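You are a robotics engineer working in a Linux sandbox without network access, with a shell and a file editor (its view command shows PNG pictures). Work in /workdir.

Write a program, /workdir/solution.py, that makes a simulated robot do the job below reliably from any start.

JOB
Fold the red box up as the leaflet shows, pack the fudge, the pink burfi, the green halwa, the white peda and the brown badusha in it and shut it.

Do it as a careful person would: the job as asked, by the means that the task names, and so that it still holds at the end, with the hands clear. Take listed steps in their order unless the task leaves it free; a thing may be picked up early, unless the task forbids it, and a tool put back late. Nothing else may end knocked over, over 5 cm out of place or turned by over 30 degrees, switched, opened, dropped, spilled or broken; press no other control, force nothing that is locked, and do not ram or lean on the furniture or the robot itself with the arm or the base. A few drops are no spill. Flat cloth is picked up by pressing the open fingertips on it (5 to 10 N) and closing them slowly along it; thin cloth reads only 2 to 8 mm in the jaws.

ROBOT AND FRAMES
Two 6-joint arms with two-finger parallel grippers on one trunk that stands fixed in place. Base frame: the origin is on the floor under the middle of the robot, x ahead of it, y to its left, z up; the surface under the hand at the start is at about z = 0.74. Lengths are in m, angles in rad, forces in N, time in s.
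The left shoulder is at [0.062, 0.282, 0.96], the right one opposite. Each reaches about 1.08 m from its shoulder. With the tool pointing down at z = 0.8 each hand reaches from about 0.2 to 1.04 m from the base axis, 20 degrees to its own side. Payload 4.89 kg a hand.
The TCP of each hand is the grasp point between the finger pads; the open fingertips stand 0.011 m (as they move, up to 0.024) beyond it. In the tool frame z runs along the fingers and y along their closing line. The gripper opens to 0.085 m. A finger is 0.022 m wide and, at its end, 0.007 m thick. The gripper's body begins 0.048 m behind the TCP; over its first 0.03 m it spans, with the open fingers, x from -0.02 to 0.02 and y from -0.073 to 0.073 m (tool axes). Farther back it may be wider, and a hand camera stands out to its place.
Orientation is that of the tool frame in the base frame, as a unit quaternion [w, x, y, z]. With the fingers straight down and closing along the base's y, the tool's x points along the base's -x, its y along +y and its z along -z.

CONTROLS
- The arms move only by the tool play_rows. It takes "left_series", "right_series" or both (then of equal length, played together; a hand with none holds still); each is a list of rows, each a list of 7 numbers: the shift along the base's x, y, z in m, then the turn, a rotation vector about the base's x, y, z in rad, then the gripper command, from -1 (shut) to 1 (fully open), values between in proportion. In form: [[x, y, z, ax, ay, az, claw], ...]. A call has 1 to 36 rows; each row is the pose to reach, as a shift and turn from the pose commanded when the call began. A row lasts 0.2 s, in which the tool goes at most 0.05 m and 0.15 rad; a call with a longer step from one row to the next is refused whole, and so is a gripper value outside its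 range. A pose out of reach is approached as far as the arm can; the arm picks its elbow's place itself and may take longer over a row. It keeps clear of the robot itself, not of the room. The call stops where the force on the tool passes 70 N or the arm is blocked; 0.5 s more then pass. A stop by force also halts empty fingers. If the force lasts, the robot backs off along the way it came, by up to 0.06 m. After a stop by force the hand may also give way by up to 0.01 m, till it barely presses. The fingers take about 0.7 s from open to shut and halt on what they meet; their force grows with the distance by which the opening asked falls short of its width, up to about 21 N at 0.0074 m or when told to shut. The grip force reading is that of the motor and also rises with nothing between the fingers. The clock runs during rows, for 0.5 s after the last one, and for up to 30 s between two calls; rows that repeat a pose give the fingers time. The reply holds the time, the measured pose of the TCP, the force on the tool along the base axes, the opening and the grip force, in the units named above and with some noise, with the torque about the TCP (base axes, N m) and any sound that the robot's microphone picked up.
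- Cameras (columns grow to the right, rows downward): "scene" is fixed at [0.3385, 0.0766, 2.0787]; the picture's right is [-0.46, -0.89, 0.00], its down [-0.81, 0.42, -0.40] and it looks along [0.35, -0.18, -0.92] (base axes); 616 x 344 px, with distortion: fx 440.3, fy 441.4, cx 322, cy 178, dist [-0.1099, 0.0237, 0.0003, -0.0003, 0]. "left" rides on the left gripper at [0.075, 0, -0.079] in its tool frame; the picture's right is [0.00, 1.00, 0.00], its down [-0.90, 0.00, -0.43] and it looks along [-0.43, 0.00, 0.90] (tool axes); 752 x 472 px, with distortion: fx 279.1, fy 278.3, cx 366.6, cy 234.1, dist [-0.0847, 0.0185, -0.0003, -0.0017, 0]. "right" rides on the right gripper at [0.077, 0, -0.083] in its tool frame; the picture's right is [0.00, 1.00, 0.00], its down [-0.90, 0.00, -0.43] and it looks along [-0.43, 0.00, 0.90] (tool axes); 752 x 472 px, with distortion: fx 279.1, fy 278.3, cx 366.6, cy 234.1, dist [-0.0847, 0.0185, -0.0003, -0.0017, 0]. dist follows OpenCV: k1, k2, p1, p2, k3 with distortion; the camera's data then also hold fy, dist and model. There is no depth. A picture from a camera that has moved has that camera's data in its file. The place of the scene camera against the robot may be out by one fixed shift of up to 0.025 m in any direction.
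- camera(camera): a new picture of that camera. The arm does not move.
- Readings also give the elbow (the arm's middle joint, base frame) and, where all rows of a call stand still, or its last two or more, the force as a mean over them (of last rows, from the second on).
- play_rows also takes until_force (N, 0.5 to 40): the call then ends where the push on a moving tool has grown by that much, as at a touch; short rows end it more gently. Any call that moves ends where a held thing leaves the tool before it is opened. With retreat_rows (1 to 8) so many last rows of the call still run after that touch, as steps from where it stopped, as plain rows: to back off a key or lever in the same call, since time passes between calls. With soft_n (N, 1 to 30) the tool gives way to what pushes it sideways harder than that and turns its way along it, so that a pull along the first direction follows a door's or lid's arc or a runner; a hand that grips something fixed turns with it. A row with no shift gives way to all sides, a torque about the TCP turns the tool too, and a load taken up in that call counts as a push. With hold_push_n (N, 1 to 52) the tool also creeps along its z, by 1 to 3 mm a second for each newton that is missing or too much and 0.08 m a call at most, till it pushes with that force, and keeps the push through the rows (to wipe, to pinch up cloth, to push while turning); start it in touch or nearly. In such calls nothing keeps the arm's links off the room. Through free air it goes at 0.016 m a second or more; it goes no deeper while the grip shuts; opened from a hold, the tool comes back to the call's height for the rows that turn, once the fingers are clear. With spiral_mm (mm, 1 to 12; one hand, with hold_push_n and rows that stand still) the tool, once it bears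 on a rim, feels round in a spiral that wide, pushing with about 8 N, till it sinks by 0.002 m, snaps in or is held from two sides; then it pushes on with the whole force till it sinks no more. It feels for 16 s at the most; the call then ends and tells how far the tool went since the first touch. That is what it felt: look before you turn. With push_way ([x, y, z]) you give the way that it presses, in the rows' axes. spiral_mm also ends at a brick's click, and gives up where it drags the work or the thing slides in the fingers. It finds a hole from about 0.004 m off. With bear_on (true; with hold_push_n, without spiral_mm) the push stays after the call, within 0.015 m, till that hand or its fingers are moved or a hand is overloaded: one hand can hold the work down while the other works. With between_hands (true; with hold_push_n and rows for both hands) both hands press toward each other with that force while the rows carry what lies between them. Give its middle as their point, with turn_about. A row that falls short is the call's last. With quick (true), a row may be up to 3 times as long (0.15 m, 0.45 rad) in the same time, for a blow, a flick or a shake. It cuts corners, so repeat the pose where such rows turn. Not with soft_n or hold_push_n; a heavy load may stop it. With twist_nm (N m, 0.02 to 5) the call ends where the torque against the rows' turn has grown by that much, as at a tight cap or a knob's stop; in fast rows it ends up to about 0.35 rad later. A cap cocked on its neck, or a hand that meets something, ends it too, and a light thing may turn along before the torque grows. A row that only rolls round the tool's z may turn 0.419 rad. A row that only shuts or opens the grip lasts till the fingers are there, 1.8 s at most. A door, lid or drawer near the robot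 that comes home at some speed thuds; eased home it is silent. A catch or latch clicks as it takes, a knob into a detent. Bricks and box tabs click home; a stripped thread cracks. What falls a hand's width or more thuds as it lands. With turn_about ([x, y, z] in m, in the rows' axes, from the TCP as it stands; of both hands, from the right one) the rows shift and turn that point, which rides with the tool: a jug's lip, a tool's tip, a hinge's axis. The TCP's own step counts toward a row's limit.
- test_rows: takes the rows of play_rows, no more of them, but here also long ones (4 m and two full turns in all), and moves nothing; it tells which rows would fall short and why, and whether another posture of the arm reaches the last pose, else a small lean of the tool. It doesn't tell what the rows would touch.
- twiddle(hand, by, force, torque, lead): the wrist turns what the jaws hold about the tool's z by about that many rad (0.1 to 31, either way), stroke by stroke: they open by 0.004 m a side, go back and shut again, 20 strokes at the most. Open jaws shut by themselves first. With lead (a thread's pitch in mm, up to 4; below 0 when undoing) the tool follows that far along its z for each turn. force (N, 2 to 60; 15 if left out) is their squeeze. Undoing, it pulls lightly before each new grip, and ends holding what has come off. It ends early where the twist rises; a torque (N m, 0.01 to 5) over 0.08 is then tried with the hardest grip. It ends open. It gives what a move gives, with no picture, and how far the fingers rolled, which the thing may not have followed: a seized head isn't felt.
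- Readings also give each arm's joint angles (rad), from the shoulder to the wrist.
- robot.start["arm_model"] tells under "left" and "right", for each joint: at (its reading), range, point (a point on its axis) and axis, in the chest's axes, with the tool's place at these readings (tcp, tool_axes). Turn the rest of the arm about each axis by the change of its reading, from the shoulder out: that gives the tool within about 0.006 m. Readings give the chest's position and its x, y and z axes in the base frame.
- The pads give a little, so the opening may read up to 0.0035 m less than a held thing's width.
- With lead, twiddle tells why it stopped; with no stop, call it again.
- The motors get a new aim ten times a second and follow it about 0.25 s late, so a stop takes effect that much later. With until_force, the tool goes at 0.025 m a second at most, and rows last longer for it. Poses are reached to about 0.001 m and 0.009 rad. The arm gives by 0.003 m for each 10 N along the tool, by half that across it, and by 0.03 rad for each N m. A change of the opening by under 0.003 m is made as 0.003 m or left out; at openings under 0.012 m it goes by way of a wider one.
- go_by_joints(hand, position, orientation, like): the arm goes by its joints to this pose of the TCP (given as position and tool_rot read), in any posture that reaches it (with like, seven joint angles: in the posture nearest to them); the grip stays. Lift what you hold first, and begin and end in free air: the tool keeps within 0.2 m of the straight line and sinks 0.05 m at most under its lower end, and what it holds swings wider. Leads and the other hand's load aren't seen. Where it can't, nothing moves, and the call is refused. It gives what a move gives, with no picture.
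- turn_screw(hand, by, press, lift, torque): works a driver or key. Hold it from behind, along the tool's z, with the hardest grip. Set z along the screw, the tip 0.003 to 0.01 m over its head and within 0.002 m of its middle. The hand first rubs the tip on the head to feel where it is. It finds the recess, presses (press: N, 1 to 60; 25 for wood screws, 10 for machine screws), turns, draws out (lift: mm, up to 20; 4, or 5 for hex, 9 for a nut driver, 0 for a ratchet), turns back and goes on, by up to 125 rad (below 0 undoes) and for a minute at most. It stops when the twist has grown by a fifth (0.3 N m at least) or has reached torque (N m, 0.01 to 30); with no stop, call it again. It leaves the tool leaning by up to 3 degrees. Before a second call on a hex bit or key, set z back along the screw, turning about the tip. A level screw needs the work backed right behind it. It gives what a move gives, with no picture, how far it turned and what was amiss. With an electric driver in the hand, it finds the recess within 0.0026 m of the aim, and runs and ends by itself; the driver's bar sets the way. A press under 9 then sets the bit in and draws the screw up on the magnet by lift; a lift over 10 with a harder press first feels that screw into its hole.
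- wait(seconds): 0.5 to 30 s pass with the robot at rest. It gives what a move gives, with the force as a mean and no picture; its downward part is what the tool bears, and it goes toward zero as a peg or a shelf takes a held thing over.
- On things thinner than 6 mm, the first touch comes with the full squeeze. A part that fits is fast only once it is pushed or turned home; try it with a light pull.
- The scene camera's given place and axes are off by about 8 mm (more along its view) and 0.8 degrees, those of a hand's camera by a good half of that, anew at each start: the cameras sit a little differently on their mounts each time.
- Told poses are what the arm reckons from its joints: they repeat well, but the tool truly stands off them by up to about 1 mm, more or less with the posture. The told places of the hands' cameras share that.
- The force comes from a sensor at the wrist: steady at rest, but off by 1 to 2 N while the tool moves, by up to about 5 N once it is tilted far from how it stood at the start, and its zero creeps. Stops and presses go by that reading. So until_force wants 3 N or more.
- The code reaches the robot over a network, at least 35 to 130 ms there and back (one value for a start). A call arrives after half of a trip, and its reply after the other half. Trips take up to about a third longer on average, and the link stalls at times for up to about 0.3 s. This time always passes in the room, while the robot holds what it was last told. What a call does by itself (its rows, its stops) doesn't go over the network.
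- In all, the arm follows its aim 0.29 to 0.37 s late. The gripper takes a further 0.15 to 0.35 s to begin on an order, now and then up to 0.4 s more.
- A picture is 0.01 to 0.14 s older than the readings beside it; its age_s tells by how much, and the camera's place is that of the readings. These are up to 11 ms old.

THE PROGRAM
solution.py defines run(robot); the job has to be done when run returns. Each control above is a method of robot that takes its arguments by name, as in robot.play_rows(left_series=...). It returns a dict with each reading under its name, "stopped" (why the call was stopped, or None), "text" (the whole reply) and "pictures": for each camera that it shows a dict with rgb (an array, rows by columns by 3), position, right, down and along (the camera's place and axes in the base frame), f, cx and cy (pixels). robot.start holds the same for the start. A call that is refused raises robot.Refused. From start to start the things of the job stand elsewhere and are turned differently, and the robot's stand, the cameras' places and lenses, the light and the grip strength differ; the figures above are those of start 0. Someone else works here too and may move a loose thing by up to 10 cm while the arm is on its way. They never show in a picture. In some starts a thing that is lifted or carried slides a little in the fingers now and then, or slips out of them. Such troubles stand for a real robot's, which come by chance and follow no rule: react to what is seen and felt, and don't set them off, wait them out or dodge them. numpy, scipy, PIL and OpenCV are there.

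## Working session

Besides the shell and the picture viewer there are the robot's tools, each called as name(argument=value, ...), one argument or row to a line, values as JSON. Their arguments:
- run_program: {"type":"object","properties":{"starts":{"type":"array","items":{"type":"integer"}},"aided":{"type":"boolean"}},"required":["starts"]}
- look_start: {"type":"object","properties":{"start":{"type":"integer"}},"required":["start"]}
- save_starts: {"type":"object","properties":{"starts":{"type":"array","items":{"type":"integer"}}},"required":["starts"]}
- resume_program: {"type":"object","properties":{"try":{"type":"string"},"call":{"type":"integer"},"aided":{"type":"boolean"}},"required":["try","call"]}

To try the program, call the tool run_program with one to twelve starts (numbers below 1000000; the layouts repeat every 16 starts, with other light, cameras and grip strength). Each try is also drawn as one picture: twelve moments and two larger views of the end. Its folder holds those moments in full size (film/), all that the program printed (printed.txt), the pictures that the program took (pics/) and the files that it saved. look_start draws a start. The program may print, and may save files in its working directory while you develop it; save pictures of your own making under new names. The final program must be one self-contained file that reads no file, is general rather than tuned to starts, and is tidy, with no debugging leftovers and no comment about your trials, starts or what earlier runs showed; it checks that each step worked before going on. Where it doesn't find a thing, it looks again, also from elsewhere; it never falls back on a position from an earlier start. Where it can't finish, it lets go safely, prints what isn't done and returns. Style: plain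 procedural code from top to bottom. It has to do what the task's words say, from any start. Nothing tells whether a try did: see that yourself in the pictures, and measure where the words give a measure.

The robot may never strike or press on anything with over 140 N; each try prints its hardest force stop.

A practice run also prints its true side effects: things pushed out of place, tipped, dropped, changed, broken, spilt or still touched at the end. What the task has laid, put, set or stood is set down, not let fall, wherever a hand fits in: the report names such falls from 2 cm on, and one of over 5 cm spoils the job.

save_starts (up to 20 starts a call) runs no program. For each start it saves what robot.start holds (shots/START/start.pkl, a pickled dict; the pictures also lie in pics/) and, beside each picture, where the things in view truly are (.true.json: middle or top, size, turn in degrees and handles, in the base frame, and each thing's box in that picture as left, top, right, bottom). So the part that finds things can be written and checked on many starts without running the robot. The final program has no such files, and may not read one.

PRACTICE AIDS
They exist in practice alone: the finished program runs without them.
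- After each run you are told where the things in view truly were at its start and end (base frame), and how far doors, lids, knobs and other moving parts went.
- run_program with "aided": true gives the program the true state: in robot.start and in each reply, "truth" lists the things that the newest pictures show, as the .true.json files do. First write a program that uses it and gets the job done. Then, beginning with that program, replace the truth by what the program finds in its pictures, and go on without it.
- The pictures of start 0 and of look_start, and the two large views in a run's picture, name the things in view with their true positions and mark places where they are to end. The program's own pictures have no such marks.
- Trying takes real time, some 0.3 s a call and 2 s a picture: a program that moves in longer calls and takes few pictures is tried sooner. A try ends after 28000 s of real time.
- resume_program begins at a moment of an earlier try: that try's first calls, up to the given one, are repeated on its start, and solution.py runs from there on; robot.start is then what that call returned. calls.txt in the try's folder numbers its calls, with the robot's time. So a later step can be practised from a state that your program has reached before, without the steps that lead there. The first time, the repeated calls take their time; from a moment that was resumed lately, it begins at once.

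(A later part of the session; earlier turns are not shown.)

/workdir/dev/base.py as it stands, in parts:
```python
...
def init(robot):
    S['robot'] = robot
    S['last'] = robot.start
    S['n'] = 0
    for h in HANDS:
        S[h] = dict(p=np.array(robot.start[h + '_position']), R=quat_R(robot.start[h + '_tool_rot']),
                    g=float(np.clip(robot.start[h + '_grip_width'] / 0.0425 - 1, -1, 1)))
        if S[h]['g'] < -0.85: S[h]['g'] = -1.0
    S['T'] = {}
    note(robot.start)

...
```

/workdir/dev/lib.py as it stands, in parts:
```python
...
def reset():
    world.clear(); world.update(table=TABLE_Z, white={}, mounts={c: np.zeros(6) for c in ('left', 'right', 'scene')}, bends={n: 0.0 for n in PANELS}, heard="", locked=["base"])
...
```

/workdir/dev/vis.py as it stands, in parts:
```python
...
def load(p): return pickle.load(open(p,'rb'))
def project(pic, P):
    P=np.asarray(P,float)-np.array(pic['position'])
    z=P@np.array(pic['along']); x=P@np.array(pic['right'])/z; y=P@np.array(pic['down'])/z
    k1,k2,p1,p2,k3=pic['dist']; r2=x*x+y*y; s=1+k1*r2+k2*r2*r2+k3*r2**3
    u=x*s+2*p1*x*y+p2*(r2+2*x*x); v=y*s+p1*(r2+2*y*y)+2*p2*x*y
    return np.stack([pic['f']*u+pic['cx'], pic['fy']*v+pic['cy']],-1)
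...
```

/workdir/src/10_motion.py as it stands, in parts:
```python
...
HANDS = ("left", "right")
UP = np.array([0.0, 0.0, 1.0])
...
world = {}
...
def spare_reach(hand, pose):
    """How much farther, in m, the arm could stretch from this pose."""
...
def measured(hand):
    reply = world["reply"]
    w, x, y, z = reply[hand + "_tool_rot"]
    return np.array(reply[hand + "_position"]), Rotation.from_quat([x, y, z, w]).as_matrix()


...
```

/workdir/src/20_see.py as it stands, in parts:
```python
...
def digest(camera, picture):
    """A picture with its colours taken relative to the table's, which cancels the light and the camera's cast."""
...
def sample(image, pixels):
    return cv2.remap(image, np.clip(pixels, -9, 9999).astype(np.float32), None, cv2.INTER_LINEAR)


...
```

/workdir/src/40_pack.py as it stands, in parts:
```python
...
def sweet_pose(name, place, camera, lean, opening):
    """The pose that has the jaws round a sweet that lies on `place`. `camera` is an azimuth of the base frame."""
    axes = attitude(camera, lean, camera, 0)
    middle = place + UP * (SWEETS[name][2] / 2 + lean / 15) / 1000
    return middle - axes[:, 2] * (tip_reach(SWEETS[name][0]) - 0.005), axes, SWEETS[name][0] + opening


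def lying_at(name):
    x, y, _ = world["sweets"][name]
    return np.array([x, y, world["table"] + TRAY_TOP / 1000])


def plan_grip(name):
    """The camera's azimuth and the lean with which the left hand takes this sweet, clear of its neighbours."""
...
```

run_program(
  starts=[16,17,18,20],
  aided=true,
)

```text
start 16: the program ran to its end; ended at 766 s after 529 calls; force stops 0; side effects: none; picture: runs/045_start16/film.png
truly, at the start (base frame, m): red box middle [0.729, -0.286, 0.741], turned 157.0 degrees; fudge middle [0.803, 0.066, 0.755], turned -79.0 degrees; red box inside top [0.729, -0.287, 0.743], turned 157.0 degrees; pink burfi middle [0.857, 0.08, 0.754], turned -86.0 degrees; green halwa middle [0.913, 0.082, 0.754], turned -80.0 degrees; white peda middle [0.968, 0.096, 0.753], turned -82.0 degrees; brown badusha middle [1.024, 0.098, 0.754], turned -82.0 degrees; red box right side middle [0.636, -0.245, 0.741], turned to -0.0 degrees (shut 90.0, open 0.0); red box right front ear middle [0.678, -0.147, 0.741], turned to -0.0 degrees (shut 90.0, open 0.0); red box right back ear middle [0.594, -0.344, 0.741], turned to 0.0 degrees (shut 90.0, open 0.0); red box front wall middle [0.772, -0.187, 0.741], turned to -0.0 degrees (shut 90.0, open 0.0); red box back wall middle [0.687, -0.384, 0.741], turned to -0.0 degrees (shut 90.0, open 0.0); red box right lid wing middle [0.561, -0.445, 0.741], turned to 0.0 degrees (shut 90.0, open 0.0); red box wall top middle [0.783, -0.161, 0.741], turned to -0.0 degrees (shut 90.0, open 0.0); red box inner wall middle [0.794, -0.134, 0.741], turned to -0.0 degrees (shut 90.0, open 0.0); red box lid middle [0.647, -0.478, 0.741], turned to -0.0 degrees (shut 90.0, open 0.0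)
truly, at the end (base frame, m): red box middle [0.744, -0.11, 0.741], turned -180.0 degrees; fudge middle [0.742, -0.111, 0.754], turned -90.0 degrees; red box inside top [0.744, -0.112, 0.743], turned -180.0 degrees; pink burfi middle [0.745, -0.164, 0.753], turned -180.0 degrees; green halwa middle [0.745, -0.063, 0.753], turned -180.0 degrees; white peda middle [0.699, -0.112, 0.752], turned -65.0 degrees; brown badusha middle [1.024, 0.098, 0.754], turned -82.0 degrees; red box lid flap middle [0.746, -0.36, 0.882], turned to 45.7 degrees (shut 90.0, open 0.0); red box right lid wing middle [0.673, -0.287, 0.833], turned to 89.8 degrees (shut 90.0, open 0.0); red box left lid wing middle [0.817, -0.286, 0.833], turned to 90.1 degrees (shut 90.0, open 0.0); red box lid middle [0.745, -0.296, 0.815], turned to 3.9 degrees (shut 90.0, open 0.0); red box right back ear middle [0.697, -0.188, 0.767], turned to 90.8 degrees (shut 90.0, open 0.0); red box left back ear middle [0.793, -0.188, 0.767], turned to 90.6 degrees (shut 90.0, open 0.0); red box back wall middle [0.745, -0.213, 0.755], turned to 32.8 degrees (shut 90.0, open 0.0); red box wall top middle [0.744, -0.032, 0.793], turned to 77.0 degrees (shut 90.0, open 0.0); red box right side middle [0.668, -0.111, 0.767], turned to 89.7 degrees (shut 90.0, open 0.0)
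truly, parts that move: red box right side turns from 90 (shut) to 0 (open) degrees: -0 at the start, -0 to 147.2 on the way, 89.7 at the end; red box right front ear turns from 90 (shut) to 0 (open) degrees: -0 at the start, -26.8 to 156.3 on the way, 89.6 at the end; red box right back ear turns from 90 (shut) to 0 (open) degrees: 0 at the start, -26.7 to 172 on the way, 90.8 at the end; red box front wall turns from 90 (shut) to 0 (open) degrees: -0 at the start, -0.1 to 90.7 on the way, 89.6 at the end; red box back wall turns from 90 (shut) to 0 (open) degrees: -0 at the start, -0.6 to 32.9 on the way, 32.8 at the end; red box right lid wing turns from 90 (shut) to 0 (open) degrees: 0 at the start, 0 to 172 on the way, 89.8 at the end; red box wall top turns from 90 (shut) to 0 (open) degrees: -0 at the start, -0.1 to 81.2 on the way, 77 at the end; red box inner wall turns from 90 (shut) to 0 (open) degrees: -0 at the start, -0 to 135.1 on the way, 102 at the end
Stopped, since the fingers have missed the white peda. Not done: packing the white peda, packing the brown badusha, shutting the lid.

start 17: the program ran to its end; ended at 633 s after 399 calls; force stops 0; side effects: none; picture: runs/045_start17/film.png
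truly, at the start (base frame, m): red box middle [0.839, -0.295, 0.741], turned -170.0 degrees; fudge middle [1.007, -0.049, 0.755], turned 81.0 degrees; red box inside top [0.839, -0.297, 0.743], turned -170.0 degrees; pink burfi middle [0.951, -0.044, 0.754], turned 74.0 degrees; green halwa middle [0.898, -0.026, 0.754], turned 80.0 degrees; white peda middle [0.842, -0.021, 0.753], turned 78.0 degrees; brown badusha middle [0.788, -0.004, 0.754], turned 78.0 degrees; red box right back ear middle [0.756, -0.417, 0.741], turned to 0.0 degrees (shut 90.0, open 0.0); red box right side middle [0.738, -0.312, 0.741], turned to -0.0 degrees (shut 90.0, open 0.0); red box right lid wing middle [0.784, -0.52, 0.741], turned to 0.0 degrees (shut 90.0, open 0.0); red box right front ear middle [0.72, -0.206, 0.741], turned to -0.0 degrees (shut 90.0, open 0.0); red box back wall middle [0.856, -0.401, 0.741], turned to -0.0 degrees (shut 90.0, open 0.0); red box lid middle [0.873, -0.501, 0.741], turned to 0.0 degrees (shut 90.0, open 0.0); red box front wall middle [0.821, -0.189, 0.741], turned to -0.0 degrees (shut 90.0, open 0.0); red box lid flap middle [0.89, -0.597, 0.741], turned to 0.0 degrees (shut 90.0, open 0.0); red box wall top middle [0.816, -0.161, 0.741], turned to -0.0 degrees (shut 90.0, open 0.0)
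truly, at the end (base frame, m): red box middle [0.754, -0.17, 0.741], turned 166.0 degrees; fudge middle [1.007, -0.049, 0.755], turned 81.0 degrees; red box inside top [0.753, -0.171, 0.743], turned 166.0 degrees; pink burfi middle [0.951, -0.044, 0.754], turned 74.0 degrees; green halwa middle [0.898, -0.026, 0.754], turned 80.0 degrees; white peda middle [0.842, -0.021, 0.753], turned 78.0 degrees; brown badusha middle [0.788, -0.004, 0.754], turned 78.0 degrees; red box lid flap middle [0.69, -0.422, 0.868], turned to 48.6 degrees (shut 90.0, open 0.0); red box left lid wing middle [0.779, -0.365, 0.826], turned to 90.2 degrees (shut 90.0, open 0.0); red box right lid wing middle [0.639, -0.33, 0.826], turned to 90.4 degrees (shut 90.0, open 0.0); red box lid middle [0.707, -0.355, 0.808], turned to -0.6 degrees (shut 90.0, open 0.0); red box left back ear middle [0.781, -0.257, 0.767], turned to 91.1 degrees (shut 90.0, open 0.0); red box right back ear middle [0.688, -0.233, 0.767], turned to 91.1 degrees (shut 90.0, open 0.0); red box back wall middle [0.729, -0.27, 0.755], turned to 31.7 degrees (shut 90.0, open 0.0); red box wall top middle [0.773, -0.094, 0.793], turned to 75.5 degrees (shut 90.0, open 0.0); red box left side middle [0.828, -0.188, 0.767], turned to 89.7 degrees (shut 90.0, open 0.0)
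truly, parts that move: red box right back ear turns from 90 (shut) to 0 (open) degrees: 0 at the start, -26.4 to 172 on the way, 91.1 at the end; red box right side turns from 90 (shut) to 0 (open) degrees: -0 at the start, -0 to 147.1 on the way, 89.2 at the end; red box right lid wing turns from 90 (shut) to 0 (open) degrees: 0 at the start, 0 to 172 on the way, 90.4 at the end; red box right front ear turns from 90 (shut) to 0 (open) degrees: -0 at the start, -26.5 to 154.4 on the way, 89.6 at the end; red box back wall turns from 90 (shut) to 0 (open) degrees: -0 at the start, -0.4 to 31.7 on the way, 31.7 at the end; red box lid turns from 90 (shut) to 0 (open) degrees: 0 at the start, -1.6 to 14.7 on the way, -0.6 at the end; red box front wall turns from 90 (shut) to 0 (open) degrees: -0 at the start, -0.2 to 90.7 on the way, 89.7 at the end; red box lid flap turns from 90 (shut) to 0 (open) degrees: 0 at the start, 0 to 97.8 on the way, 48.6 at the end
Stopped, since the left hand did not get to its place (out of reach). Not done: packing the fudge, packing the pink burfi, packing the green halwa, packing the white peda, packing the brown badusha, shutting the lid.

start 18: the program ran to its end; ended at 731 s after 453 calls; force stops 0; side effects: none; picture: runs/045_start18/film.png
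truly, at the start (base frame, m): red box middle [0.685, -0.332, 0.741], turned 175.0 degrees; fudge middle [0.712, -0.034, 0.755], turned -43.0 degrees; red box inside top [0.685, -0.333, 0.743], turned 175.0 degrees; pink burfi middle [0.748, 0.009, 0.754], turned -50.0 degrees; green halwa middle [0.793, 0.043, 0.754], turned -44.0 degrees; white peda middle [0.829, 0.086, 0.753], turned -46.0 degrees; brown badusha middle [0.874, 0.121, 0.754], turned -46.0 degrees; red box right front ear middle [0.592, -0.216, 0.741], turned to -0.0 degrees (shut 90.0, open 0.0); red box right side middle [0.583, -0.324, 0.741], turned to -0.0 degrees (shut 90.0, open 0.0); red box front wall middle [0.693, -0.225, 0.741], turned to -0.0 degrees (shut 90.0, open 0.0); red box wall top middle [0.696, -0.196, 0.741], turned to -0.0 degrees (shut 90.0, open 0.0); steel sweet tray middle [0.791, 0.046, 0.745], turned -46.0 degrees; red box inner wall middle [0.698, -0.167, 0.741], turned to 0.0 degrees (shut 90.0, open 0.0); red box right back ear middle [0.575, -0.43, 0.741], turned to 0.0 degrees (shut 90.0, open 0.0); red box back wall middle [0.676, -0.439, 0.741], turned to -0.0 degrees (shut 90.0, open 0.0); red box left front ear middle [0.795, -0.233, 0.741], turned to -0.0 degrees (shut 90.0, open 0.0)
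truly, at the end (base frame, m): red box inside top [0.676, -0.199, 0.743], turned 174.0 degrees; red box lid middle [0.676, -0.204, 0.791], turned to 93.6 degrees (shut 90.0, open 0.0); red box left lid wing middle [0.748, -0.209, 0.771], turned to 89.2 degrees (shut 90.0, open 0.0); red box left side middle [0.753, -0.205, 0.767], turned to 89.5 degrees (shut 90.0, open 0.0); red box back wall middle [0.668, -0.279, 0.767], turned to 87.6 degrees (shut 90.0, open 0.0); red box wall top middle [0.685, -0.119, 0.793], turned to 78.2 degrees (shut 90.0, open 0.0); red box right lid wing middle [0.604, -0.193, 0.771], turned to 89.4 degrees (shut 90.0, open 0.0); red box lid flap middle [0.684, -0.127, 0.768], turned to 86.1 degrees (shut 90.0, open 0.0); red box inner wall middle [0.684, -0.123, 0.769], turned to 100.8 degrees (shut 90.0, open 0.0); red box right side middle [0.6, -0.189, 0.767], turned to 89.5 degrees (shut 90.0, open 0.0); red box front wall middle [0.685, -0.115, 0.767], turned to 89.6 degrees (shut 90.0, open 0.0); steel sweet tray middle [0.791, 0.046, 0.745], turned -46.0 degrees
truly, parts that move: red box right front ear turns from 90 (shut) to 0 (open) degrees: -0 at the start, -28.4 to 153.1 on the way, 89.6 at the end; red box right side turns from 90 (shut) to 0 (open) degrees: -0 at the start, -0 to 147.9 on the way, 89.5 at the end; red box front wall turns from 90 (shut) to 0 (open) degrees: -0 at the start, -0.1 to 90.7 on the way, 89.6 at the end; red box wall top turns from 90 (shut) to 0 (open) degrees: -0 at the start, -0.1 to 82 on the way, 78.2 at the end; red box inner wall turns from 90 (shut) to 0 (open) degrees: 0 at the start, 0 to 134.8 on the way, 100.8 at the end; red box right back ear turns from 90 (shut) to 0 (open)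 degrees: 0 at the start, -28.3 to 172 on the way, 89.4 at the end; red box back wall turns from 90 (shut) to 0 (open) degrees: -0 at the start, -1.1 to 90.5 on the way, 87.6 at the end; red box left front ear turns from 90 (shut) to 0 (open) degrees: -0 at the start, -23.4 to 155.9 on the way, 89.6 at the end
The box is folded, packed and shut.

start 20: the program ran to its end; ended at 631 s after 392 calls; force stops 0; side effects: wr fudge broken; picture: runs/045_start20/film.png
truly, at the start (base frame, m): red box middle [0.741, -0.166, 0.741], turned 162.0 degrees; fudge middle [0.838, 0.23, 0.755], turned -127.0 degrees; red box inside top [0.741, -0.167, 0.743], turned 162.0 degrees; pink burfi middle [0.885, 0.198, 0.754], turned -134.0 degrees; green halwa middle [0.924, 0.158, 0.754], turned -128.0 degrees; white peda middle [0.97, 0.126, 0.753], turned -130.0 degrees; brown badusha middle [1.009, 0.085, 0.754], turned -130.0 degrees; red box right back ear middle [0.612, -0.237, 0.741], turned to 0.0 degrees (shut 90.0, open 0.0); red box back wall middle [0.709, -0.268, 0.741], turned to -0.0 degrees (shut 90.0, open 0.0); red box right side middle [0.644, -0.135, 0.741], turned to -0.0 degrees (shut 90.0, open 0.0); red box right lid wing middle [0.59, -0.341, 0.741], turned to 0.0 degrees (shut 90.0, open 0.0); red box lid middle [0.678, -0.365, 0.741], turned to 0.0 degrees (shut 90.0, open 0.0); red box left back ear middle [0.806, -0.298, 0.741], turned to 0.0 degrees (shut 90.0, open 0.0); red box left side middle [0.839, -0.197, 0.741], turned to -0.0 degrees (shut 90.0, open 0.0); red box right front ear middle [0.676, -0.033, 0.741], turned to -0.0 degrees (shut 90.0, open 0.0); red box front wall middle [0.773, -0.064, 0.741], turned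 to -0.0 degrees (shut 90.0, open 0.0)
truly, at the end (base frame, m): red box middle [0.727, -0.051, 0.741], turned 177.0 degrees; fudge middle [0.838, 0.229, 0.755], turned -127.0 degrees; red box inside top [0.727, -0.052, 0.743], turned 177.0 degrees; pink burfi middle [0.885, 0.198, 0.754], turned -134.0 degrees; green halwa middle [0.924, 0.158, 0.754], turned -128.0 degrees; white peda middle [0.97, 0.126, 0.753], turned -130.0 degrees; brown badusha middle [1.009, 0.085, 0.754], turned -130.0 degrees; red box lid flap middle [0.713, -0.307, 0.875], turned to 42.8 degrees (shut 90.0, open 0.0); red box left lid wing middle [0.789, -0.234, 0.83], turned to 90.4 degrees (shut 90.0, open 0.0); red box right lid wing middle [0.646, -0.227, 0.83], turned to 90.0 degrees (shut 90.0, open 0.0); red box lid middle [0.717, -0.239, 0.812], turned to 1.7 degrees (shut 90.0, open 0.0); red box wall top middle [0.731, 0.028, 0.793], turned to 77.2 degrees (shut 90.0, open 0.0); red box left back ear middle [0.771, -0.131, 0.767], turned to 90.9 degrees (shut 90.0, open 0.0); red box back wall middle [0.721, -0.154, 0.755], turned to 32.4 degrees (shut 90.0, open 0.0); red box front wall middle [0.731, 0.031, 0.767], turned to 89.6 degrees (shut 90.0, open 0.0); red box inner wall middle [0.731, 0.024, 0.769], turned to 101.8 degrees (shut 90.0, open 0.0)
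truly, parts that move: red box right back ear turns from 90 (shut) to 0 (open) degrees: 0 at the start, -27.8 to 172 on the way, 90.5 at the end; red box back wall turns from 90 (shut) to 0 (open) degrees: -0 at the start, -0.7 to 32.4 on the way, 32.4 at the end; red box right side turns from 90 (shut) to 0 (open) degrees: -0 at the start, -0 to 147.5 on the way, 90 at the end; red box right lid wing turns from 90 (shut) to 0 (open) degrees: 0 at the start, 0 to 172 on the way, 90 at the end; red box lid turns from 90 (shut) to 0 (open) degrees: 0 at the start, 0 to 16.3 on the way, 1.7 at the end; red box left back ear turns from 90 (shut) to 0 (open) degrees: 0 at the start, -22.9 to 172 on the way, 90.9 at the end; red box left side turns from 90 (shut) to 0 (open) degrees: -0 at the start, -0 to 145.8 on the way, 89 at the end; red box right front ear turns from 90 (shut) to 0 (open) degrees: -0 at the start, -27.8 to 154.2 on the way, 89.6 at the end
Stopped, since the fingers have missed the fudge. Not done: packing the fudge, packing the pink burfi, packing the green halwa, packing the white peda, packing the brown badusha, shutting the lid.
```

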